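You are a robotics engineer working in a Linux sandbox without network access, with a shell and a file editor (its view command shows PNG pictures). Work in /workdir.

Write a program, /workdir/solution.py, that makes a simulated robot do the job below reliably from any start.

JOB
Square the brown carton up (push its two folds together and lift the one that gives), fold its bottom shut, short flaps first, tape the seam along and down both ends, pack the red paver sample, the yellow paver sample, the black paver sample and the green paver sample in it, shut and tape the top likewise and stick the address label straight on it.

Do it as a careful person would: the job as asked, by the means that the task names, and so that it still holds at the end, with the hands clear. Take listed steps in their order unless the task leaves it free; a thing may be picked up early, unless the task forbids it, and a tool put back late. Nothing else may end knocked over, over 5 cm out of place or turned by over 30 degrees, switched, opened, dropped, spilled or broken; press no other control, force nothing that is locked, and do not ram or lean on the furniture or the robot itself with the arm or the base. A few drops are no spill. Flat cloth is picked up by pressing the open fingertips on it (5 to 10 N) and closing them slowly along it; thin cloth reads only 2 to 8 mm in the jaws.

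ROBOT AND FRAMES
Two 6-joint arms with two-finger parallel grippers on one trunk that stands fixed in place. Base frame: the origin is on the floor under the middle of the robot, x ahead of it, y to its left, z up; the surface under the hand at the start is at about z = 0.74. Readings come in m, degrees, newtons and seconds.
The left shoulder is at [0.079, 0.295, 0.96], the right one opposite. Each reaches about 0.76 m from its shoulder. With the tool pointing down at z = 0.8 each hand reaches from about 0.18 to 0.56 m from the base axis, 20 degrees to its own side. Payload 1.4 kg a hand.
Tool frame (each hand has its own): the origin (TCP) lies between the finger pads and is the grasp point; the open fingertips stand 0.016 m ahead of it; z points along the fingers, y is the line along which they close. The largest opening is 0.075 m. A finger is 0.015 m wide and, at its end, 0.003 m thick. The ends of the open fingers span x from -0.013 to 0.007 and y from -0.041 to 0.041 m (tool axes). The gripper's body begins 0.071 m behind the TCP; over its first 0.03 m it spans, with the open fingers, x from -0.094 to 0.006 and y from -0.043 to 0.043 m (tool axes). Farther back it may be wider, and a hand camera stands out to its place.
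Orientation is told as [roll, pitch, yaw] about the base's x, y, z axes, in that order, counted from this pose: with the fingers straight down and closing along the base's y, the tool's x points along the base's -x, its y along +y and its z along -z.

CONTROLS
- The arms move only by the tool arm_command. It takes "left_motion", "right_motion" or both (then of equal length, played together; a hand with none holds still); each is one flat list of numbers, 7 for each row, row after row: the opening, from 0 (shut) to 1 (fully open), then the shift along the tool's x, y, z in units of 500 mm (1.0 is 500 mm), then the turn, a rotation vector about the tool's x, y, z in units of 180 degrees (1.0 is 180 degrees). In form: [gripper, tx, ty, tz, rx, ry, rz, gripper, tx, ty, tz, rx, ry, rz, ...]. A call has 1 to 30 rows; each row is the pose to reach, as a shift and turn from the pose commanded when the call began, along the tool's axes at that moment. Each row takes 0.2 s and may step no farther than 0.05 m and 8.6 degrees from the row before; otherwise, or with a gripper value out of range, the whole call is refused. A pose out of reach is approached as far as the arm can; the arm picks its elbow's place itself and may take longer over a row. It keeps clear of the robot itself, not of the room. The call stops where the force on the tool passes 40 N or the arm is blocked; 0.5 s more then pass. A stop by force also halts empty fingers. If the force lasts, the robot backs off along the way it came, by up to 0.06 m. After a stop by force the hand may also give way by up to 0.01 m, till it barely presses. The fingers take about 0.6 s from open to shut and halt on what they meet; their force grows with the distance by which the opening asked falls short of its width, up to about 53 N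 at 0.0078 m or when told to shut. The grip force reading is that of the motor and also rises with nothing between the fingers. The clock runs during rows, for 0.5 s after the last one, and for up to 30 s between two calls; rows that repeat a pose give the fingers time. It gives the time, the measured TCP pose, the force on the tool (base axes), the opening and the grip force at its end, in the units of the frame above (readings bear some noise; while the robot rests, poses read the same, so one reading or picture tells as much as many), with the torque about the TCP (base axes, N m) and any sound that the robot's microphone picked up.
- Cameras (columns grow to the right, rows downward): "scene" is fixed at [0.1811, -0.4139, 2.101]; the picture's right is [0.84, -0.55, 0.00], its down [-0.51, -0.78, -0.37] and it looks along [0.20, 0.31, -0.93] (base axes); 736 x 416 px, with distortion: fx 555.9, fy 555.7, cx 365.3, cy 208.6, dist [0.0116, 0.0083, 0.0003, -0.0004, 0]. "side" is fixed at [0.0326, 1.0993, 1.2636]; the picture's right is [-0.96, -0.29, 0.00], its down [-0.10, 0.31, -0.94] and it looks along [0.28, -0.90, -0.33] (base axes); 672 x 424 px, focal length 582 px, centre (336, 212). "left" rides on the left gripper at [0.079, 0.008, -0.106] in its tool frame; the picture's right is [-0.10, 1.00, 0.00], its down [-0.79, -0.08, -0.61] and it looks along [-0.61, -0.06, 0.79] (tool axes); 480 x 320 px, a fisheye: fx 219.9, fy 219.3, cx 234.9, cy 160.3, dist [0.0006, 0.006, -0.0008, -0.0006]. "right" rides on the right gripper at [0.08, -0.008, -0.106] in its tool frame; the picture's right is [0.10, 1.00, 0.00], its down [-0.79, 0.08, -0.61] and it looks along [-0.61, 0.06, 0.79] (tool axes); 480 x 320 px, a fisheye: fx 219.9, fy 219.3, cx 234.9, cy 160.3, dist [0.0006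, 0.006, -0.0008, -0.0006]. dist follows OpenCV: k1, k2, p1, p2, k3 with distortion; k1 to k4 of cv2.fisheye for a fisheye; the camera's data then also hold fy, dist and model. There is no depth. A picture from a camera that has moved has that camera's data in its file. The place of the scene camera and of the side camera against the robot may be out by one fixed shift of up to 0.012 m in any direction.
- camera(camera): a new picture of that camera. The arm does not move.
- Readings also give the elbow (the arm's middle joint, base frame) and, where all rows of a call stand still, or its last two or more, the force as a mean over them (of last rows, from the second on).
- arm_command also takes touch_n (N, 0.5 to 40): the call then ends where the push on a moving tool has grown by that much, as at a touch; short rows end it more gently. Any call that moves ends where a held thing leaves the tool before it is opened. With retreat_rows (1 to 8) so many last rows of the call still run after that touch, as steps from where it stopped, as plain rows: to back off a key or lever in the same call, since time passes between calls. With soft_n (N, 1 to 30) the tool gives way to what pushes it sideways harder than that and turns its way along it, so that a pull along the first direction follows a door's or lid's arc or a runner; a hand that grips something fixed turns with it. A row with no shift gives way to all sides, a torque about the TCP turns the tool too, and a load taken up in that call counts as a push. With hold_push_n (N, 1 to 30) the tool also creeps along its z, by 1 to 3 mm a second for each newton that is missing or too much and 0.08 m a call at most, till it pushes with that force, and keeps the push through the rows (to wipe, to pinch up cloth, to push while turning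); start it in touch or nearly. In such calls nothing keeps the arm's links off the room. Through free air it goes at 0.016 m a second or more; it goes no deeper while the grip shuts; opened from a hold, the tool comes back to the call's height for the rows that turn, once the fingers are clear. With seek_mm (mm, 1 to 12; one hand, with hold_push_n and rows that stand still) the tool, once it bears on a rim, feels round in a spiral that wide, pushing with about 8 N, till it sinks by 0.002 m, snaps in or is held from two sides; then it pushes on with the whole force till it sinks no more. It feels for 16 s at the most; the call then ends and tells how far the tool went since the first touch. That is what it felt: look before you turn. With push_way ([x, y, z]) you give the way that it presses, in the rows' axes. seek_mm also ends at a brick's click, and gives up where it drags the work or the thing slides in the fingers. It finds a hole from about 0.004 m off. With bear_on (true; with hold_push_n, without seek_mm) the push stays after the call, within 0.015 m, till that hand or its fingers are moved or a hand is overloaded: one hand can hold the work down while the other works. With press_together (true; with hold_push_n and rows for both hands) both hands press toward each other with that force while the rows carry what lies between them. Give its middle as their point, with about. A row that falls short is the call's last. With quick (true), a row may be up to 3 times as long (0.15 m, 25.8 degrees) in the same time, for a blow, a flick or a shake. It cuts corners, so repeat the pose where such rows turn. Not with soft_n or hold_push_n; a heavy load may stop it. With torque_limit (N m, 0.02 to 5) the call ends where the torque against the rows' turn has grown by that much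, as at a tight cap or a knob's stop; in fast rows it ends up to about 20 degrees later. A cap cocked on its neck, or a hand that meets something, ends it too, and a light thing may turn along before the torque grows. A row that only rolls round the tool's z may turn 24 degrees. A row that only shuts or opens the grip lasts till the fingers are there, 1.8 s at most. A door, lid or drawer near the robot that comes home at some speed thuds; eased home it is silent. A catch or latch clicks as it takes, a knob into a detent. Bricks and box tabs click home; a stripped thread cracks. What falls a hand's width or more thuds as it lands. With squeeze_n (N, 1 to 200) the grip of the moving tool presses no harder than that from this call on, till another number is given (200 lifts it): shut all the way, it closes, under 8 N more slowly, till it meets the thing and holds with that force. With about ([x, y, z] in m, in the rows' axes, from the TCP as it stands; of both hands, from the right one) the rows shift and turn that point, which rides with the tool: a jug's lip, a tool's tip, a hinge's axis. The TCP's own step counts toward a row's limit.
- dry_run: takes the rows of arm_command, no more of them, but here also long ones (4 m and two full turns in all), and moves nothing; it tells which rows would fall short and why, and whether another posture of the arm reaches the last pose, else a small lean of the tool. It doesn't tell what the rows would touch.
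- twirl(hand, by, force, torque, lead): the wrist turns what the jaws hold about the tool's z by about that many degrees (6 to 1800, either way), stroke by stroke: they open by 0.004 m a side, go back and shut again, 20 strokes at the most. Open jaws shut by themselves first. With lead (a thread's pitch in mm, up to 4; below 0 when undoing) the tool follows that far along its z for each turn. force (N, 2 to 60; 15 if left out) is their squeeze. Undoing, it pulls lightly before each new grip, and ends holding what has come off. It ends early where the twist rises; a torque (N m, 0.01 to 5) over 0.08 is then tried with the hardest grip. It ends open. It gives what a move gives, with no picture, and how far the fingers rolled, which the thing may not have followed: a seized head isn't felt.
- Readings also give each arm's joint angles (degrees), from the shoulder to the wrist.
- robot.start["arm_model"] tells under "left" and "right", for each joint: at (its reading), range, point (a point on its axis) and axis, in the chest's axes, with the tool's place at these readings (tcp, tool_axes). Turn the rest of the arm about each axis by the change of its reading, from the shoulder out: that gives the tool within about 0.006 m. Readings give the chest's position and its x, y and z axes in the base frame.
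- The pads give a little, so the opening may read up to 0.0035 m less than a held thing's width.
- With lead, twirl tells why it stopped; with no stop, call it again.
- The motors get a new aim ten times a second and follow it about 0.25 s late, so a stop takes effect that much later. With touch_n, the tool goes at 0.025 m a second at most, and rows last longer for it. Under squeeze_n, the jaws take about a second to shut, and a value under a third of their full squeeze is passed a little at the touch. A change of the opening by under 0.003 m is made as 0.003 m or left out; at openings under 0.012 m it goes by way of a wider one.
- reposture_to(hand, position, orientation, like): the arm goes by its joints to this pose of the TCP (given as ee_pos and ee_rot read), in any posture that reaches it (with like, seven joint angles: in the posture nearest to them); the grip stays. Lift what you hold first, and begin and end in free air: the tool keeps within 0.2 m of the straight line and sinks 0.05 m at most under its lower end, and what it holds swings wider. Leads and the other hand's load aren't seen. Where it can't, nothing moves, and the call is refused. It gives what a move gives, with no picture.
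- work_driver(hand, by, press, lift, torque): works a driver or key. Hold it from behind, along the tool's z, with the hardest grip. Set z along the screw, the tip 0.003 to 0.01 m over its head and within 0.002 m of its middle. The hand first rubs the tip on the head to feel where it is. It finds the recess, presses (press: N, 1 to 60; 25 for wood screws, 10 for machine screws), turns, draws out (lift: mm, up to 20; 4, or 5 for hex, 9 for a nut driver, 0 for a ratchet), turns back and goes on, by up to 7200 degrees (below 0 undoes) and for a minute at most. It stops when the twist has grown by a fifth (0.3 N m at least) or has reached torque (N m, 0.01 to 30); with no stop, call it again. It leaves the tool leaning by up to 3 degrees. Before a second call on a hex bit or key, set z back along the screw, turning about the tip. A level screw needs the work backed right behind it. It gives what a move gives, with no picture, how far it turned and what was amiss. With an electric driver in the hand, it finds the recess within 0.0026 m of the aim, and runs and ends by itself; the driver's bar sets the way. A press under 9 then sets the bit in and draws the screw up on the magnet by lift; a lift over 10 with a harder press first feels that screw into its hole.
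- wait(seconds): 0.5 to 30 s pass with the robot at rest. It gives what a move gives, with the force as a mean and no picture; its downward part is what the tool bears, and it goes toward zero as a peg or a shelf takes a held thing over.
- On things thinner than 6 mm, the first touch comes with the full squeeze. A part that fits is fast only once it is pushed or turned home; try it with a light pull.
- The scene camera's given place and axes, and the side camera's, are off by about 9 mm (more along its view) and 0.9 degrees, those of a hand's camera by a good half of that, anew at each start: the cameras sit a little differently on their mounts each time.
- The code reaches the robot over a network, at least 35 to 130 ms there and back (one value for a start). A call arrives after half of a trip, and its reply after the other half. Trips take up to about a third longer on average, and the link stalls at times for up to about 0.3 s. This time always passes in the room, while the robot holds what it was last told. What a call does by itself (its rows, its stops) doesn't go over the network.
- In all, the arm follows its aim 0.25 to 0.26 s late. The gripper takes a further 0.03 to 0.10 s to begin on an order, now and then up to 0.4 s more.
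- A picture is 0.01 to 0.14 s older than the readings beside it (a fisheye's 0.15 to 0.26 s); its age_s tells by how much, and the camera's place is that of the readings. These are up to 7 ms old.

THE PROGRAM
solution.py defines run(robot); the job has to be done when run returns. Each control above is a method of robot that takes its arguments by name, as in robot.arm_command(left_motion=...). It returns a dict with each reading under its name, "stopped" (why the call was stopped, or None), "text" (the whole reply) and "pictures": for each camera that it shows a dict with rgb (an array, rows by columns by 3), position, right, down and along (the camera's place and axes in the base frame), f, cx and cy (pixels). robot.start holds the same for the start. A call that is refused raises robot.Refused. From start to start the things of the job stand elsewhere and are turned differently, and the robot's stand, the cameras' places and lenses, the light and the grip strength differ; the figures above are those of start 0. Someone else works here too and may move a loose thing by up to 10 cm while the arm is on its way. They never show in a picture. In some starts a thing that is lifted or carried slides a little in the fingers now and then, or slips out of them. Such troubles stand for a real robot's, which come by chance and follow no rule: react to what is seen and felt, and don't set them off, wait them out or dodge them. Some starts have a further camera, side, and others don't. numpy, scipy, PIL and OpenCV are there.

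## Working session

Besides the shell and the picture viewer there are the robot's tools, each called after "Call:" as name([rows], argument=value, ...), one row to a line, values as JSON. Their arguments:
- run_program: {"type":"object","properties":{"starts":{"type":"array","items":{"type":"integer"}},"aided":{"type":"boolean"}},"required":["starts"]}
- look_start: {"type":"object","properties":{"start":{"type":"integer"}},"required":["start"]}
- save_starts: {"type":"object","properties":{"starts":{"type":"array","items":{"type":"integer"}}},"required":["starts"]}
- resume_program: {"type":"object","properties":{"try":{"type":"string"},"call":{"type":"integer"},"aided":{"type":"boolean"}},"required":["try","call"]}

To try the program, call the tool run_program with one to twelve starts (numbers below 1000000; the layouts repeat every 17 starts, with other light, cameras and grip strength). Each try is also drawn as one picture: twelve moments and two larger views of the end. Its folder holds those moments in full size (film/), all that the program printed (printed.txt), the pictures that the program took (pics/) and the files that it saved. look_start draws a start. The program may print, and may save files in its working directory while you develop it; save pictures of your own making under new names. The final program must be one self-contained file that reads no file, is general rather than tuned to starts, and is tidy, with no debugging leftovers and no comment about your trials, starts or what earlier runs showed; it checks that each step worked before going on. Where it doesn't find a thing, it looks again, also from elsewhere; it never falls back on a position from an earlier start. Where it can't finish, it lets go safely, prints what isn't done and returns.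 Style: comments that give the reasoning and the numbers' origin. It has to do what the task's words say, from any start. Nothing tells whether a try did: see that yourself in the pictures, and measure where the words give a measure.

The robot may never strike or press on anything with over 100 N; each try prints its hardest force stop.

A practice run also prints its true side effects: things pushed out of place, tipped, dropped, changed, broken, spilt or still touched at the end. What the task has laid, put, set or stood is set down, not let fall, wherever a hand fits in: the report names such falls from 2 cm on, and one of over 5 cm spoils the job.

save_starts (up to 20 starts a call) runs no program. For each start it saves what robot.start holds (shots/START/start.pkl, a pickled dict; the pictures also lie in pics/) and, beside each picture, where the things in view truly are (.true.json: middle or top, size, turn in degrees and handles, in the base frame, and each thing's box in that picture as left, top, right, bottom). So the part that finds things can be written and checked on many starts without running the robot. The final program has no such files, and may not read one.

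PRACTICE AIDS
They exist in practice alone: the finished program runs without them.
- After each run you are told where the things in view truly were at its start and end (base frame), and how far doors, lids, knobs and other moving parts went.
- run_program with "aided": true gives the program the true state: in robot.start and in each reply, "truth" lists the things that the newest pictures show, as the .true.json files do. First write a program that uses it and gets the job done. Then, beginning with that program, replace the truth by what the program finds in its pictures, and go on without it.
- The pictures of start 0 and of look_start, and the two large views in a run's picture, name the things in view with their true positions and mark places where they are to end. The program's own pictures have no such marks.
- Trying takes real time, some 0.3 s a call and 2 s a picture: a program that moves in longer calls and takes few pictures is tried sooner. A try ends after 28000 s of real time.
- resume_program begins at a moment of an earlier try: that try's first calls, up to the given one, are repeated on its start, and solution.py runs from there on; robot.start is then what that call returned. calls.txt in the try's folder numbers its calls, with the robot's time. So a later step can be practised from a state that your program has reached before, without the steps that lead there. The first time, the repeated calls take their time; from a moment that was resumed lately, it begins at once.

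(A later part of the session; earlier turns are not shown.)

```bash
cd /workdir/dev; sed -n 780,1110p job.py
```

```text
    def take_over_near_flap(self):
        """The right hand leaves the right short flap, now caught, and presses the near flap down; true if it is down."""
        rig, (L, R), H, P, hold = self.rig, self.rig.arms, self.H, self.on_box, self.over_right_wall

        def near(angle, f=0, off=0.004):
            """A flat hand meets the flap with the tip's rough corner. A push flatter than 0.3 : 1 would shove the box, a steeper one slip."""
            return P(on_flap('near', angle, H, 0.054, 0.045, aim(115, 33), off)[0], (0, min(0.15 + (90 - angle) / 110, 0.3) * f, -f))
        R.opening = 0.85
        rig.go(R, hold(85, 0.045, 0), hold(85, 0.045, 0).shifted(0, 0, 0.03), P(tip_at((0.085, 0.02, H + 0.1), aim(115, 42, 6))), v=0.12)
        L.opening, R.opening = 0.24, 0
        rig.both((P(fork(H, 60), -10 * Z), near(45).shifted(0, 0, 0.06)), (P(fork(H, 66, 0, -0.002), -10 * Z), near(52, off=0.025)), v=0.12, w=15)
        rig.trim(R)
        rig.both(*[(P(fork(H, 66, 0, out), -f * Z), T) for out, f, T in ((-0.002, 10, near(57)), (-0.002, 6, near(61, 5)), (0, 2, near(63, 8)))], v=0.04)
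        # The least rub would drag the box, so the jaws open and rise clear of both flaps before they leave.
        L.opening, free = 0.4, fork(H, 64, 0.004, 0.009)
        rig.both((P(free), near(63, 8.5)), v=0.02)
        rig.both((P(free.along(0, 0, -0.05)), near(66, 9)), (P(fork(H, 45, 0.03, 0.01).along(0, 0, -0.07)), near(68, 9)), v=0.1)
        if R.miss < 0.018:
            rig.go(R, near(80, 10), near(92, 13), v=0.04)
        return R.miss < 0.018

    def fold_near_flap(self):
        rig, (L, R), hold = self.rig, self.rig.arms, self.over_right_wall
        for _ in range(5):
            if self.bend_near_flap():
                if self.take_over_near_flap():
                    return
            elif not self.astray():
                continue
            # Left alone, the near flap rests at about 24 degrees and keeps the short flaps caught.
            caught = {**ALL_UP, 'near': 24, 'right': 82, 'left': 82}
            R.opening = 0.95 * (R.opening > 0)
            rig.go(R, Pose(R.goal.p, R.goal.R), R.goal.along(0, 0, -0.03).shifted(0, 0, 0.06), v=0.1)
            self.see_box(caught, L, R)
            if self.astray():
                self.set_straight(caught)
            R.opening = 0.95
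            self.travel(R, hold(40, 0.06, 0).shifted(0, 0, 0.06), hold(40, 0.055, 0, 0.012))
            self.press_right_flap(70)
            L.opening = 0.8
            self.travel(L, self.on_box(fork(self.H, 0, 0.12)))
        raise Failed('the near flap does not go down')

    def fold_far_flap(self):
        """The left hand creases the far flap, and then holds both long flaps down with a finger on each."""
        rig, (L, R), H, P = self.rig, self.rig.arms, self.H, self.on_box

        def far(angle, radius=0.05, f=0):
            return P(pinch('far', angle, H, radius), -f * Z, 0 * Z)

        def astride(y, rise, sideways=0, f=0):
            return P(straddle(H, y, rise), vec(0, -sideways, -f))
        L.opening = 0.7
        rig.go(L, L.goal.shifted(0, 0, 0.04), far(0, 0.12), v=0.12)
        self.pinch_flap('far', lambda: self.see_box({'far': -3}, L))
        rig.go(L, *[far(a, f=3) for a in (10, 30, 50, 70)], w=18)
        rig.go(L, far(50), far(37))
        rig.grip(L, 0.3)
        rig.go(L, far(37, 0.11))
        L.opening = 0.66
        for _ in range(4):
            rig.go(L, astride(0.02, 0.085), astride(0.02, 0.055), v=0.1)
            rig.go(L, astride(0.016, 0.042, 1.5, 2), astride(0.004, 0.025, 2.5, 6), astride(0, 0.01, 1, 9), astride(0, 0, 0, 12), v=0.04)
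            self.see_box({})
            if (np.abs(self.off_by(L, straddle(H))) < (0.02, 0.012, 0.012)).all():
                break
            rig.go(L, astride(0.005, 0.015, 0, 3), astride(0.02, 0.055), v=0.08)
        else:
            raise Failed('the long flaps do not lie flat')
        rig.move({R: R.line(R.goal.along(0, 0, -0.08), v=0.1), L: L.line(pushing(L.goal, -18 * Z, TIP))})
        self.box_size(H + 0.006)
        self.holding_down = L

    def fold_long_flaps(self):
        self.fold_near_flap()
        self.fold_far_flap()

    def shut(self):
        self.fold_short_flaps()
        self.fold_long_flaps()

    # ---- Taping ----

    def gun_at(self, x, z, lean, fx=0.0, fz=0.0):
        """The right hand's pose for the gun's roller on the seam's line, z above the rim, with the handle leaning to the left."""
        grip = ROLLER.inv() @ GRIP_B
        return self.on_box(Pose((x, 0, self.H + z), rot(Y, -lean) @ GUN_UP) @ grip, (fx, 0, fz), grip.inv().p)

    def roll(self, part, *poses):
        """The roller lays tape only where it presses with 4 N or more. A part counts as laid if the tape is heard
        to rip off the roll, and the box has not given way."""
        rig, R = self.rig, self.rig.right
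        rig.heard = ''
        if not rig.go(R, *poses, v=0.04) and R.miss < 0.015 and 'rip' in rig.heard:
            self.laid.add(part)

    def roll_right_half(self):
        rig, R, gun = self.rig, self.rig.right, self.gun_at
        self.travel(R, gun(0.165, -0.034, 3))
        self.see_box({}, R)
        rig.go(R, gun(0.145, -0.034, 3), v=0.05)
        rig.trim(R)
        self.roll('right wall', gun(0.127, -0.034, 3), gun(0.124, -0.034, 3, -5.5), gun(0.124, -0.006, 3, -5.5, 1))
        rig.go(R, gun(0.127, 0.002, 4, -1, 1), gun(0.128, 0.028, 8), v=0.05)      # well clear of the rim, at which the roller could jam
        rig.trim(R, tol=0.005)
        self.roll('right half', gun(0.102, 0.026, 15), gun(0.102, 0.013, 15), gun(0.102, 0.013, 15, 0, -7), gun(0.02, 0.013, 15, -0.5, -7))

    def roll_left_half(self):
        rig, (L, R), gun = self.rig, self.rig.arms, self.gun_at

        def steady(azimuth):
            return tip_at((-0.082, 0.062, self.H + 0.005), aim(azimuth, 20, -85))

        def room(azimuth):
            T = self.box @ steady(azimuth)
            reach = ease(L, [T, T.shifted(0, 0, 0.03)], self.blocks('box'), 12, 0.012)
            return reach if reach < 0.3 else min(reach, 1 + apart(L, L.joints_for(T), R, R.joints_for(gun(-0.135, -0.04, 44)))[0] / 0.03)
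        # The box would slide from the roller at the left wall, so the left hand presses on it, if it has room beside the right one.
        azimuth, easy = best((-55, -45, -35), room)
        steadied, L.opening, T = easy > 0.3, 0, steady(azimuth)
        if steadied:
            self.travel(L, self.on_box(T.shifted(0, 0, 0.03)), self.on_box(T), self.on_box(T, -20 * Z), v=0.05)
        else:
            self.park(L)
        self.roll('left half', gun(0, 0.013, 20, -0.5, -6.5), gun(-0.1, 0.013, 36, -0.5, -6.5))
        if not rig.go(R, gun(-0.106, 0.016, 37, 0, -1), gun(-0.134, 0.016, 40), v=0.04) and (steadied or self.H == TOP):
            self.roll('left wall', gun(-0.134, -0.016, 44), gun(-0.124, -0.016, 44, 2), gun(-0.122, -0.016, 44, 6), gun(-0.122, -0.04, 44, 6, -0.3))
            rig.go(R, R.goal.shifted(-0.015 * self.box.R[:, 0]), v=0.05)
        if steadied:
            rig.go(L, self.on_box(T), self.on_box(T.along(0, 0, -0.015).shifted(0, 0, 0.035)), v=0.1)
            self.park(L)
        # Drawn 0.085 m away from where it last stuck, the tape snaps on the blade.
        rig.go(R, R.goal.shifted(-0.085 * self.box.R[:, 0] + 0.01 * Z), gun(-0.22, 0.06, 36), v=0.07)
        self.see_box({})

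    def lay_strip(self):
        """Roll one strip up the right wall, along the seam and down the left wall."""
        rig, (L, R), gun = self.rig, self.rig.arms, self.gun_at
        if len(self.laid) == 4:
            return
        if self.gun_grip(self.at['gun'], grips=[GRIP_B])[2] < 0.15:
            self.move_gun(self.gun_spot)
        self.take(R, 'gun', lambda: self.gun_grip(self.at['gun'], grips=[GRIP_B]))
        if self.holding_down:
            self.roll_right_half()
            if len(self.laid) < 2:
                rig.go(R, Pose(R.goal.p, R.goal.R), gun(0.12, 0.08, 10), v=0.1)
                return
            rig.go(L, Pose(L.goal.p, L.goal.R), L.goal.along(0, 0, -0.05), v=0.08)
            self.holding_down = None
        else:
            self.travel(R, gun(0.02, 0.06, 15))
            self.see_box({}, R)
            rig.go(R, gun(0.02, 0.013, 15), gun(0.02, 0.013, 15, -0.5, -7), v=0.05)
        self.roll_left_half()

    def tape(self):
        self.laid = set()
        for _ in range(3):
            self.carrying(self.lay_strip)
            self.carrying(self.stow_gun)
            if len(self.laid) == 4:
                return
            if self.H == BOTTOM and not self.holding_down:
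                self.see_box({})
                self.set_straight({})
        raise Failed('the tape does not stick all along')

    # ---- Moving the empty box ----

    def clasp(self, y, force):
        """A fingertip on each end wall."""
        self.rig.left.opening = self.rig.right.opening = 0
        self.place_hands(*end_tips(self.box, y, 0.087, 0.03))
        self.rig.both(end_tips(self.box, y, 0.087, 0.015))
        self.rig.trim(*self.rig.arms)
        self.rig.both(end_tips(self.box, y, 0.087, 0.002), end_tips(self.box, y, 0.087, 0, force), v=0.04)

    def astray(self):
        d, turn = self.box.gap(self.spot)
        return self.H == BOTTOM and (d > 0.035 or turn > 8)

    def set_straight(self, flaps):
        self.clasp(0, 5)
        self.rig.both(end_tips(self.spot, 0, 0.087, 0, 5), end_tips(self.spot, 0, 0.087), end_tips(self.spot, 0, 0.087, 0.03), v=0.04, w=12)
        self.box = self.spot
        self.see_box(flaps, *self.rig.arms)

    def swing_over(self):
        """Between two fingertips below and beside its centre of mass (0.11 m up), the box swings over by its own weight."""
        rig, end = self.rig, self.upright_spot.along(0, 0.008, 0)      # it comes down about that much short
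        self.clasp(-0.017, 8)
        rig.both(end_tips(self.box, -0.017, 0.158, 0, 8), v=0.04)
        rig.call('wait', seconds=1.5)
        # It hangs some 35 degrees short of upright, so it is rolled flat over the edge that lands first.
        rig.both(end_tips(end, -0.06, 0.155, 0, 8), v=0.06, w=15)
        rig.both(*[end_tips(end, y, z, 0, 8) for y, z in ((-0.06, 0.116), (-0.03, 0.112), (0, 0.096), (0.017, 0.078))], v=0.04)
        rig.both(end_tips(end, 0.017, 0.08), end_tips(end, 0.017, 0.082, 0.03), v=0.05)
        self.box = self.upright_spot
        self.box_size(TOP + FLAP)
        self.park(rig.right)

    def turn_over(self):
        rig, L = self.rig, self.rig.left
        self.see_box({}, L)
        for _ in range(3):
            self.swing_over()
            self.travel(L, in_box(self.box, 1, 0, 0.225, 0, 46))
            self.see_box({}, L)
            # Either way up the box has the same outline, so a fingertip feels whether it is open.
            rig.go(L, in_box(self.box, 1, 0, 0.155, 0, 50), v=0.08)
            upright = L.miss < 0.012
            rig.go(L, in_box(self.box, 1, 0, 0.225, 0, 46))
            if upright:
                break
        else:
            raise Failed('the carton does not turn over')
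        # Once it is packed, the box is too heavy to be set straight.
        self.H, self.spot = TOP, self.upright_spot
        for _ in range(3):
            if (np.array(self.box.gap(self.spot)) > (0.02, 4.5)).any():
                self.set_straight(ALL_UP)
        self.park(rig.right)

    # ---- Packing ----

    def pack(self, name):
        rig, L = self.rig, self.rig.left
        layer, side = divmod(PAVERS.index(name), 2)
        side, dips = 1 - 2 * side, (52, 60, 68)
        self.find(name)
        for _ in range(3):
            if self.paver_grip(L, name, dips)[2] < 0.15:
                self.move_paver(name, placed(self.box, outline((-LONG, LONG), (-WIDE, WIDE)) + (0, 0, 0, 0.04)))
        grip = self.take(L, name, lambda: self.paver_grip(L, name, dips))
        held_dip = np.degrees(np.arcsin(-grip.R[2, 2]))
        dip = min(held_dip, 56)
        low = 0.036 + 0.035 * layer + 0.035 * np.sin(np.radians(held_dip - dip))

        def at(y, z, tilt=0, dip=dip):
            return in_box(self.box, side, y, z, tilt, dip)
        self.see_box(ALL_UP)
        in_full_view = self.box
        self.travel(L, at(0, 0.225, 0, 46))
        if self.see_box(ALL_UP) < 0.02:     # half hidden under the arm, the box is seen only well enough to tell that it has been moved
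            self.box = in_full_view
        rig.go(L, at(0, 0.215, 0, 46), v=0.08)
        rig.trim(L)
        rig.go(L, at(0, 0.17, 0, 50), at(0.005, 0.135, 3, 52), at(0.036, low + 0.04, 16), v=0.08)
        rig.trim(L)
        rig.go(L, at(0.036, low, 16), v=0.05)
        self.release(L, 0.7)
        del self.at[name]
        rig.go(L, at(0.03, low + 0.04, 16), at(0.005, 0.135, 3, 52), at(0, 0.17, 0, 50), at(0, 0.225, 0, 46), v=0.1)

    # ---- The label ----

    def stick_label(self):
        rig, (L, R), P = self.rig, self.rig.arms, self.on_box
        H = TOP + 0.002
        self.park(R)
        self.see_box({})
        L.opening = 0.4
        self.find('label')
        for _ in range(4):
            def at(x, up=0.0):
                return self.at['label'] @ tip_at((x, 0, 0.075 + up), aim(0, dip, roll))

            def easy(style):
                poses = [self.at['label'] @ tip_at((x, 0, z), aim(0, *style)) for x, z in ((-0.075, 0.085), (-0.038, 0.075))]
                return ease(L, poses, self.blocks('label'), 12, 0.012) - style[0] / 100 + style[1] / 1000
            dip, roll = best([(d, r) for d in (28, 36, 44, 52) for r in (90, -90)], easy)[0]
            self.travel(L, at(-0.08, 0.015))
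            if self.find('label', L):
                break
        rig.go(L, at(-0.07, 0.003), v=0.05)
        rig.trim(L)
        rig.go(L, at(-0.038), v=0.05)
        rig.trim(L)
        rig.grip(L, 0, rows=5)
        rig.go(L, at(-0.038, 0.015), at(-0.05, 0.04), v=0.03)
        rig.go(L, at(-0.10, 0.10), v=0.06)
        L.carried = np.array([(0, 0, z, 0.04) for z in (0.04, 0.08)])

        def hanging(h):
            """The hand h over the top, so placed that the label's free end stays on its mark."""
            return P(tip_at((0.058 - np.sqrt(0.097 ** 2 - min(h, 0.064) ** 2), 0.032, H + h), aim(0, 28, roll)))

        def dab(x, up=0.0, f=0.0):
            return P(tip_at((x, 0.028, H + 0.002 + up), aim(130, 55, 15)), -f * Z)
        self.travel(L, hanging(0.11))
        R.opening = 0
        self.travel(R, dab(0.11, 0.08))
        rig.go(L, hanging(0.075), v=0.06)
        rig.trim(L)
        rig.go(L, *[hanging(h) for h in (0.064, 0.055, 0.045, 0.03, 0.018, 0.006)], v=0.03)
        L.carried = np.zeros((0, 4))
        for x in (0.045, 0.015, -0.015, -0.045):
            rig.go(R, dab(x, 0.02), dab(x), dab(x, f=7), v=0.06)
            if x == 0.015:
                rig.grip(L, 0.12)
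                rig.go(L, hanging(0.009).shifted(self.box.R @ vec(-0.035, 0, 0)), v=0.02)
                rig.go(L, L.goal.along(0, 0, -0.07).shifted(0, 0, 0.03))
            rig.go(R, dab(x), dab(x, 0.02), v=0.06)
        rig.go(R, dab(0.0, 0.08))

    def label(self):
        L, R = self.rig.arms
        for _ in range(3):
            self.stick_label()
            self.park(L)
            self.park(R)
            self.see_box({})
            found = fit(self.look(), 'white', lambda: [LABEL[0] * (1, 1, 0) + TOP * Z], self.box.along(0, 0.03, 0))
            if found.share > 0.6:
                if found.pose.gap(self.box)[1] > 10:
                    raise Failed('the label sits askew')
                return
        raise Failed('the label does not come to lie on the carton')

    def tidy(self):
        L, R = self.rig.arms
        self.park(L)
        self.carrying(self.move_gun, self.gun_home)
        self.park(R)

    def steps(self):
        return [('look the table over', self.survey), ('make room', self.make_room), ('square the carton up', self.square_up),
                ('stand it bottom up', self.stand_up), ('fold the bottom shut', self.shut), ('tape the bottom', self.tape),
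                ('turn the carton upright', self.turn_over), *[('pack the %s paver' % name, lambda name=name: self.carrying(self.pack, name)) for name in PAVERS],
                ('fold the top shut', self.shut), ('tape the top', self.tape), ('stick the label on', self.label), ('put the tape gun back', self.tidy)]
```

```bash
cd /workdir/dev; cat core.py plan.py
```

```text
import re
from reg import *

PARK = vec(-75, 5, 90, 70, 90, 0)
SURVEY = {'left': [[-45, 12, 124, 49, 53, 52], [1, 39, 83, 58, 50, 63], [9, -11, 144, 18, 77, 111], [38, 5, 118, 35, 115, 50], [27, 22, 91, 52, 109, 26], [19, 42, 51, 81, 119, 41], [26, 12, 130, -9, 110, -83], [13, 34, 70, 73, 65, -105], [4, 44, 67, 78, 55, -88]],
          'right': [[-47, 17, 116, 41, 49, 42], [0, 7, 128, 36, 51, 86], [36, 19, 78, 82, 117, 49], [24, 25, 73, 62, 104, 33], [12, 33, 63, 71, 59, -37], [41, 0, 136, 21, 124, -109], [20, 0, 141, -2, 95, -107], [0, 35, 70, 71, 60, -112], [-20, 34, 81, 80, 75, -102]]}
FLEX = vec(0, 0.05, 0.05, 0.27, 0.1, 0.1)
PLAY = vec(0.16, 0.07, 0.07, 0.07, 0.07, 0.07)
DRAG = vec(0.35, 0.7, 0.8, 1.4, 1.2, 1.3)
STIFF = vec(80, 80, 80, 10, 10, 10)
TIP = vec(-0.003, 0, 0.014)
MARKS = np.array([[3.5, -40.1, 15.1], [3.5, 40.1, 15.1], [3.3, -62.3, -70.8], [4.0, 63.4, -63.2]]) / 1000


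class Failed(Exception):
    pass


class Upset(Failed):
    pass


def weight_torque(kin, q, masses):
    T, P, A = kin.frames(q)
    tau = np.zeros(6)
    for j, m, c in masses(T, P):
        d = c - P[:j + 1]
        tau[:j + 1] += 9.81 * m * (A[:j + 1, 1] * d[:, 0] - A[:j + 1, 0] * d[:, 1])
    return tau


def link_masses(T, P):
    return ((1, 1.2, (P[1] + P[2]) / 2), (2, 0.9, (P[2] + P[3]) / 2), (3, 0.45, (P[3] + P[4]) / 2),
            (4, 0.4, P[4]), (5, 0.7, T @ vec(-0.044, 0, -0.09)))


def pushing(T, force, point):
    T = Pose(T.p, T.R)
    T.bears = (-np.asarray(force, float), point)
    return T


def steps(a, b, v=0.2, w=35, least=1):
    d, ang = a.gap(b)
    fa, fb = getattr(a, 'bears', None), getattr(b, 'bears', None)
    point = (fb or fa or (0, 0 * Z))[1]
    fa, fb = (f[0] if f else 0 * Z for f in (fa, fb))
    n = max(int(max(d / (v * 0.2), ang / (w * 0.2), np.linalg.norm(fb - fa) / 3)) + 1, least)
    return [pushing(a.toward(b, t), -fa - t * (fb - fa), point) for t in np.arange(1, n + 1) / n]


def through(start, poses, v=0.2, w=35):
    out = []
    for T in poses:
        out += steps(out[-1] if out else start, T, v, w)
    return out


class Arm:
    def __init__(self, side, reading):
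        self.side, self.kin = side, Kinematics(side)
        self.offset, self.base, self.mount = np.zeros(6), Pose(), None
        self.opening = 1.0
        self.load, self.carried = (0.0, 0 * Z), np.zeros((0, 4))
        self.bias, self.lead = np.zeros(6), np.zeros(6)
        self.read(reading)
        self.cmd, self.first, self.unsure = self.motor, self.q, True
        self.goal = self.at

    def read(self, r):
        s = self.side
        if s + '_ee_pos' in r:
            self.motor = Pose(r[s + '_ee_pos'], rpy_to_R(r[s + '_ee_rot']))
            q = self.kin.inverse(self.motor)
            rough = np.array(r[s + '_joint angles'])[[0, 1, 3, 4, 5, 6]]
            self.q = rough if q is None or np.abs(q - rough).max() > 0.3 else (q + rough) / 2
            self.force, self.torque = np.array(r[s + '_ft_force']), np.array(r[s + '_ft_torque'])
            self.width, self.squeeze = r[s + '_grip_width'], r[s + '_grasp_force']

    def load_torque(self, q, push=None):
        T, P, A = self.kin.frames(q)
        tau = np.zeros(6)
        for force, point in ((-9.81 * self.load[0] * Z, self.load[1]), push or (0 * Z, 0 * Z)):
            tau += (np.cross(T @ point - P, force) * A).sum(1)
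        return tau

    def bend(self, q):
        return self.offset + FLEX * (weight_torque(self.kin, q, link_masses) + self.load_torque(q))

    def pose_of(self, q):
        return self.base @ self.kin.forward(q + self.bend(q))

    @property
    def at(self):
        return self.pose_of(self.q)

    @property
    def miss(self):
        return self.at.gap(self.goal)[0]

    def joints_for(self, T):
        q = self.kin.inverse(self.base.inv() @ T)
        return None if q is None else q - self.bend(q)

    def margin(self, T):
        q = self.kin.inverse(self.base.inv() @ T)
        if q is None:
            return -99.0
        q = q - self.offset
        return min((q - self.kin.LOW).min(), (self.kin.HIGH - q).min(), q[2] - 22)

    def give(self, T):
        """Compliance matrix (m / N) of the soft joints at the fingertip."""
        tool, P, A = self.kin.frames(self.kin.inverse(self.base.inv() @ T))
        J = np.cross(A, tool @ TIP - P)
        return J.T / STIFF @ J

    def line(self, *poses, v=0.2, w=35):
        return through(self.goal, poses, v, w)

    def swing(self, T, v=0.2, w=35, start=None):
        q0, q1 = self.joints_for(start or self.goal), self.joints_for(T)
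        if q1 is None:
            raise Failed('the %s hand cannot reach %s' % (self.side, T))
        P = [self.pose_of(q0 + (q1 - q0) * t) for t in np.linspace(0, 1, 9)]
        d, ang = np.max([a.gap(b) for a, b in zip(P, P[1:])], 0) * 8
        n = int(max(d / (v * 0.2), ang / (w * 0.2))) + 1
        return [self.pose_of(q0 + (q1 - q0) * (i + 1) / n) for i in range(n)]

    def motor_rows(self, path, rest):
        """Poses to command so that the hand truly follows the path."""
        last = self.joints_for(self.goal)
        rows = []
        for T in path + [path[-1]] * rest:
            q = self.joints_for(T)
            if q is None:
                raise Failed('the %s hand cannot reach %s' % (self.side, T))
            if last is not None:
                self.lead = np.clip(self.lead + 3 * (q - last), -DRAG, DRAG)
            if rest and len(rows) == len(path) + rest - 1:
                self.lead = np.zeros(6)
            last = q
            q = q + self.lead + self.bias - np.degrees(self.load_torque(q, getattr(T, 'bears', None)) / STIFF)
            q = np.clip(q, np.maximum(self.kin.LOW + 0.3, [-999, -999, 17, -999, -999, -999]), self.kin.HIGH - 0.3)
            rows.append(self.kin.forward(q))
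        return rows


class Rig:
    def __init__(self, robot):
        self.robot = robot
        self.left, self.right = Arm('left', robot.start), Arm('right', robot.start)
        self.arms = (self.left, self.right)
        self.scene_pose = None
        self.heard = ''

    def other(self, arm):
        return self.left if arm is self.right else self.right

    def call(self, name, **kw):
        r = getattr(self.robot, name)(**kw)
        self.heard += str(r.get('heard') or '')
        for a in self.arms:
            a.read(r)
        return r

    def send(self, rows, **kw):
        """Play motor poses, 30 rows a call; the reason if the robot stopped them."""
        while True:
            fine = {a: [a.cmd] for a in rows}
            for row in zip(*rows.values()):
                d, ang = np.max([p[-1].gap(T) for p, T in zip(fine.values(), row)], 0)
                k = int(max(d / 0.048, ang / 8.3)) + 1
                for p, T in zip(fine.values(), row):
                    p += [p[-1].toward(T, j / k) for j in range(1, k + 1)]
            total = len(p) - 1
            size = -(-total // -(-total // 30))
            motion = {}
            for a, p in fine.items():
                D = [a.cmd.inv() @ T for T in p[1:size + 1]]
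                motion[a.side + '_motion'] = [float(x) for T in D for x in (a.opening, *(T.p / 0.5), *(rotvec(T.R) / np.pi))]
            reply = self.call('arm_command', **motion, **kw)
            stop, short = reply['stopped'], re.search(r'(left|right) hand out of reach.*?row (\d+).*?short by ([\d.]+) m', reply['text'])
            if short and not stop:      # such a row is the call's last, and its command ends somewhere on its way
                row = int(short.group(2))
                for a, p in fine.items():
                    left_over = float(short.group(3)) / (p[row].gap(p[row - 1])[0] + 1e-6) * (a.side == short.group(1))
                    a.cmd, a.goal, a.lead, a.unsure = p[row].toward(p[row - 1], min(left_over, 1)), a.at, np.zeros(6), True
                return short.group(0)
            if not stop:
                for a, p in fine.items():
                    a.cmd = p[size]
                if size == total:
                    return None
                rows = {a: p[size + 1:] for a, p in fine.items()}
                continue
            # Any stop sets the commands of both hands to where the hands are.
            row = re.search(r'row (\d+)', stop)
            row = min(int(row.group(1)), size) if row else size
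            idle = {a: a.cmd for a in self.arms if a not in rows}
            for a in self.arms:
                a.cmd, a.unsure = a.motor, True
            if 'left the tool' in stop and not any(a.load[0] for a in rows):     # a flap leaves the fingers often
                rows = {a: p[row:] for a, p in fine.items()}
                rows.update({a: [T] * (total + 1 - row) for a, T in idle.items()})
                continue
            for a, p in fine.items():
                if "row's line" in stop:
                    line = [S.toward(T, t) for S, T in zip(p, p[1:row + 1]) for t in np.linspace(0, 1, 11)]
                    a.cmd = min(line, key=lambda T: np.linalg.norm(T.p - a.motor.p))
                a.goal, a.lead = a.at, np.zeros(6)
            for a, T in idle.items():
                if "row's line" in stop and T.gap(a.cmd)[0] > 0.008:
                    self.send({a: [T] * 2})
                else:
                    a.goal = a.at
            return stop

    def move(self, paths, rest=2, **kw):
        n = max(len(p) for p in paths.values())
        stop = self.send({a: a.motor_rows(list(p) + [p[-1]] * (n - len(p)), rest) for a, p in paths.items()}, **kw)
        if not stop:
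            for a, p in paths.items():
                a.goal = p[-1]
        for a in paths:
            if a.load[0] and (a.width < 0.012 or 'left the tool' in (stop or '')):
                raise Upset('the %s hand lost its load' % a.side)
        return stop

    def go(self, arm, *poses, v=0.2, w=35, **kw):
        return self.move({arm: arm.line(*poses, v=v, w=w)}, **kw)

    def both(self, *pairs, v=0.2, w=35, **kw):
        """Both hands pass their poses, given as (left, right), at the same moments."""
        paths = {a: [a.goal] for a in self.arms}
        for pair in pairs:
            n = max(len(steps(p[-1], T, v, w)) for p, T in zip(paths.values(), pair))
            for p, T in zip(paths.values(), pair):
                p += steps(p[-1], T, v, w, n)
        return self.move({a: p[1:] for a, p in paths.items()}, **kw)

    def jump(self, arm, T, **kw):
        return self.move({arm: arm.swing(T)}, **kw)

    def grip(self, arm, opening, rows=3, **kw):
        arm.opening = opening
        return self.move({arm: [arm.goal] * rows}, rest=0, **kw)

    def trim(self, *arms, tol=0.0015, tries=2):
        """Take out what friction and load left between the goal and the hand (free air only)."""
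        for _ in range(tries):
            off = [a for a in arms if a.miss > tol or a.at.gap(a.goal)[1] > 1.0]
            if not off:
                return
            for a in off:
                e = a.joints_for(a.goal) - a.q
                a.lead = np.clip(4 * e, -DRAG, DRAG)
                a.bias += e - np.clip(e, -DRAG, DRAG)
            self.move({a: [a.goal] * 2 for a in off})

    def resync(self, arm):
        """Commands are relative; where the last one is not known exactly, an absolute one (in free air) makes it known."""
        if not arm.unsure:
            return
        q = arm.joints_for(arm.goal) - np.degrees(arm.load_torque(arm.q) / STIFF)
        T = arm.kin.forward(q)
        try:
            self.call('reposture_to', hand=arm.side, position=T.p.tolist(), orientation=[float(x) for x in R_to_rpy(T.R)], like=np.insert(q, 2, 0).tolist())
        except self.robot.Refused:
            return
        arm.cmd, arm.bias, arm.lead, arm.unsure = T, np.zeros(6), np.zeros(6), False

    def look(self, camera):
        p = Picture(self.call('camera', camera=camera)['pictures'][camera])
        for a in self.arms:
            if a.side == camera:
                p.q, p.lag = a.q, np.tanh((a.q - a.kin.inverse(a.cmd)) / 0.3)
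                if a.mount is None:
                    a.mount = a.motor.inv() @ p.pose
                p.pose = a.pose_of(a.q + PLAY * p.lag) @ a.mount
        if camera == 'scene' and self.scene_pose:
            p.pose = self.scene_pose
        return p

    def park(self, *arms):
        self.move({a: a.swing(a.pose_of(PARK)) for a in arms or self.arms})


def finger_marks(pictures):
    """Pixels of the two fingertips and the fingers' two outer corners; the hand stays put in its own pictures."""
    g = np.percentile(np.array([p.rgb.max(-1) for p in pictures], np.float32), 85, axis=0)
    g = cv2.resize(g.astype(np.float32), None, fx=4, fy=4, interpolation=cv2.INTER_CUBIC)
    dark, light = np.median(g[1080:1200, 760:1160]), np.median(g[200:400, 500:1400])
    n, lab = cv2.connectedComponents((g < 0.55 * dark + 0.45 * light).astype(np.uint8))
    hand = lab == np.bincount(lab[1080:1200, 760:1160].ravel(), minlength=n)[1:].argmax() + 1
    v, u = np.nonzero(hand[:1100])
    marks = []
    for side, dv, du in ((-1, 1, 0), (1, 1, 0), (-1, 0, 1), (1, 0, 1)):
        half = (u - 940) * side > 0
        s = (-dv * v + du * side * u)[half]
        top = s > s.max() - 4
        marks.append((u[half][top].mean(), v[half][top].mean()))
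    return (np.array(marks) + 0.5) / 4 - 0.5


def level_hit(T, rays, z=TABLE):
    d = rays @ T.R.T
    return (T.p + d * ((z - T.p[2]) / d[:, 2])[:, None])[:, :2]


def calibrate(rig, scene, shots):
    """Fit the scene camera's pose and each arm's joint zeros, base and camera mount to the pictures."""
    grid = Grid()
    ref = texture(scene, grid)[0]
    given = scene.pose
    mounts = {a: a.mount for a in rig.arms}
    marks = {a: shots[a][0].local_rays(finger_marks(shots[a])) for a in rig.arms}
    spread = np.r_[[0.009] * 3, [0.012] * 3, np.tile(np.r_[0.008, 0.015, 0.015, [0.04] * 3, [0.006] * 3, [0.008] * 3, 0.012, 0.012, 0.006, 0.004, 0.006], 2)]

    def apply(z):
        x = z * spread
        for a, y in zip(rig.arms, (x[6:23], x[23:])):
            a.offset, a.mount = np.degrees(y[:6]), nudged(mounts[a], y[6:12])
            a.base = Pose().turned(X, np.degrees(y[15]), a.kin.base).turned(Y, np.degrees(y[16]) - 0.5, a.kin.base).shifted(y[12:15])
            # The hand's axes are read degrees off, its place only millimetres: so the likeliest base undoes the joints' shift.
            a.base = a.base.shifted(a.kin.forward(a.first).p - a.kin.forward(a.first + a.offset).p)
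        return nudged(given, x[:6])

    def camera_pose(a, p):
        return a.pose_of(p.q + PLAY * p.lag) @ a.mount

    def misses(z):
        S = apply(z)
        return [level_hit(camera_pose(a, p), rays) - level_hit(S, seen) for a, p, rays, seen in pairs]

    def residual(z):
        out = [m.ravel() / 0.006 for m in misses(z)]
        for a in rig.arms:
            d = a.mount.inv() @ (MARKS if a is rig.right else MARKS[[1, 0, 3, 2]] * [1, -1, 1])
            out.append((d / np.linalg.norm(d, axis=1)[:, None] - marks[a]).ravel() / 0.002)
        return np.concatenate(out + [z])

    z = np.zeros(len(spread))
    for final in (False, True):
        scene.pose = apply(z)
        ref = texture(scene, grid)[0]
        pairs = []
        for a in rig.arms:
            for p in shots[a]:
                found = locate(p, ref, grid, camera_pose(a, p), final)
                if found and len(found[1]) >= 20:
                    pick = np.random.default_rng(0).permutation(len(found[1]))[:60]
                    pairs.append((a, p, p.local_rays(found[1][pick]), scene.local_rays(scene.project(found[2][pick]))))
        for _ in range(3):
            z = least_squares(residual, z, max_nfev=4, loss='soft_l1', f_scale=2.0).x
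            rms = np.array([np.sqrt((m ** 2).mean()) for m in misses(z)])
            if rms.max() < 0.003:
                break
            pairs.pop(rms.argmax())
    rig.scene_pose = scene.pose = apply(z)
    for a in rig.arms:
        a.goal = a.pose_of(a.kin.inverse(a.cmd))
        for p in shots[a]:
            p.pose = camera_pose(a, p)
    return min(sum(p[0] is a for p in pairs) for a in rig.arms)

from shape import *

PLATFORM = (Pose((0.02, 0, 0.70)), vec(0.15, 0.6, 0.20))


def body_balls(arm, Q):
    """Centres (postures x balls x 3) and radii of the hand, its load and the two long links."""
    p, R, P, _ = arm.kin.chain(np.atleast_2d(Q) + arm.offset)
    hand = np.r_[hand_balls(arm.opening * 0.075), arm.carried]
    t = np.linspace(0.15, 1, 6)[:, None]
    links = [P[:, [i]] + t * (P[:, [i + 1]] - P[:, [i]]) for i in (1, 2)]
    centres = np.concatenate([p[:, None] + hand[:, :3] @ R.transpose(0, 2, 1), *links], 1)
    return arm.base @ centres, np.r_[hand[:, 3], [0.042] * 12]


def apart(arm, Q, other, P):
    """Room between the arms in postures Q and P (one, or as many), beyond what the robot's own guard insists on."""
    (C, r), (D, s) = body_balls(arm, Q), body_balls(other, P)
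    r, s = (np.r_[x[:-12] + 0.01, [0.072] * 12] for x in (r, s))
    d2 = (C * C).sum(-1)[..., None] + (D * D).sum(-1)[:, None] - 2 * C @ D.transpose(0, 2, 1)
    return (np.sqrt(np.maximum(d2, 0)) - s - r[:, None]).min((1, 2))


def clearance(arm, Q, blocks, other=None, floor=True):
    C, r = body_balls(arm, Q)
    gap = C[..., 2] - TABLE + (0 if floor else 0.05 * (r < 0.01) + 0.01)
    for T, half in blocks:
        d = np.abs((C - T.p) @ T.R) - half
        gap = np.minimum(gap, np.linalg.norm(np.maximum(d, 0), axis=-1) + np.minimum(d.max(-1), 0))
    gap = (gap - r).min(-1)
    return np.minimum(gap, apart(arm, Q, other, other.q)) if other else gap


def ease(arm, poses, blocks, margin=20.0, room=0.025):
    """1 where the arm has its margin to the joint limits and room to the blocks at all poses; below 0 where it can't be there."""
    Q = [arm.kin.inverse(arm.base.inv() @ T) for T in poses]
    if any(q is None for q in Q):
        return -9.0
    Q = np.array(Q) - arm.offset
    joints = arm.kin.room(Q).min() / margin
    return min(joints, 1.0, clearance(arm, Q, blocks + [PLATFORM], floor=False).min() / room) if joints > 0 else joints


def route(arm, T, blocks, other=None, room=0.028):
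    """Joint-space corners of a way to T that keeps `room` from everything, less only near its two ends."""
    q0, q1 = arm.joints_for(arm.goal), arm.joints_for(T)
    if q1 is None:
        raise Failed('the %s hand cannot reach its place' % arm.side)
    ends = np.minimum(0.7 * clearance(arm, [q0, q1], blocks, other), clearance(arm, [q0, q1], blocks, other)) - 0.002
    reach = vec(0.4, 0.45, 0.35, 0.25, 0.2, 0.1) * np.pi / 180      # metres that a degree moves the hand
    far = lambda a, b: np.linalg.norm((a - b) * reach, axis=-1)

    def free(a, b):
        Q = np.linspace(a, b, int(far(a, b) / 0.012) + 2)
        need = np.minimum(room, np.minimum(ends[0] + 0.15 * far(Q, q0), ends[1] + 0.15 * far(Q, q1)))
        return (clearance(arm, Q, blocks, other) >= need).all()

    if free(q0, q1):
        return [q1]
    # Corners to try: the two ends lifted or drawn back, the straight way with the shoulder raised, and random postures round it.
    backed = [arm.joints_for(E.along(0, 0, -back).shifted(0, 0, up)) for E in (arm.goal, T) for back in (0, 0.06) for up in (0.06, 0.12, 0.2)]
    backed = [q for q in backed if q is not None] + [q - lift * np.eye(6)[1] for q in np.linspace(q0, q1, 7) for lift in (10, 20, 32)]
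    rng, n = np.random.default_rng(0), 900
    V = q0 + np.clip(rng.uniform(-0.3, 1.3, (n, 1)), 0, 1) * (q1 - q0) + rng.normal(0, 1, (n, 6)) * rng.choice([6, 12, 25], (n, 1))
    V = np.concatenate([np.reshape(backed, (-1, 6)), V])
    keep = (arm.kin.room(V) > 4) & (clearance(arm, V, blocks, other) > room)
    rank = (far(V, q0) + far(V, q1)) * (np.arange(len(V)) >= len(backed))
    V = V[keep][np.argsort(rank[keep])][:150]
    outs, ins = [v for v in V if free(q0, v)], [v for v in V if free(v, q1)]
    pairs = sorted(((a, b) for a in outs for b in ins), key=lambda p: far(q0, p[0]) + far(*p) + far(p[1], q1))
    for a, b in pairs[:150] + pairs[150::9]:
        if free(a, b):
            return [a, b, q1] if far(a, b) else [a, q1]
    if room > 0.012:
        return route(arm, T, blocks, other, room / 2)
    raise Failed('the %s hand finds no free way' % arm.side)


def way(rig, arm, T, blocks):
    path = []
    for q in route(arm, T, blocks + [PLATFORM], rig.other(arm)):
        path += arm.swing(arm.pose_of(q), start=path[-1] if path else None)
    return path[:-1] + [T]


def travel(rig, arm, T, blocks, *then, v=0.1):
    path = way(rig, arm, T, blocks)
    if not arm.unsure:
        return rig.move({arm: path + through(T, then, v)})
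    stop = rig.move({arm: path})
    rig.resync(arm)
    return stop or (rig.go(arm, *then, v=v) if then else None)
```

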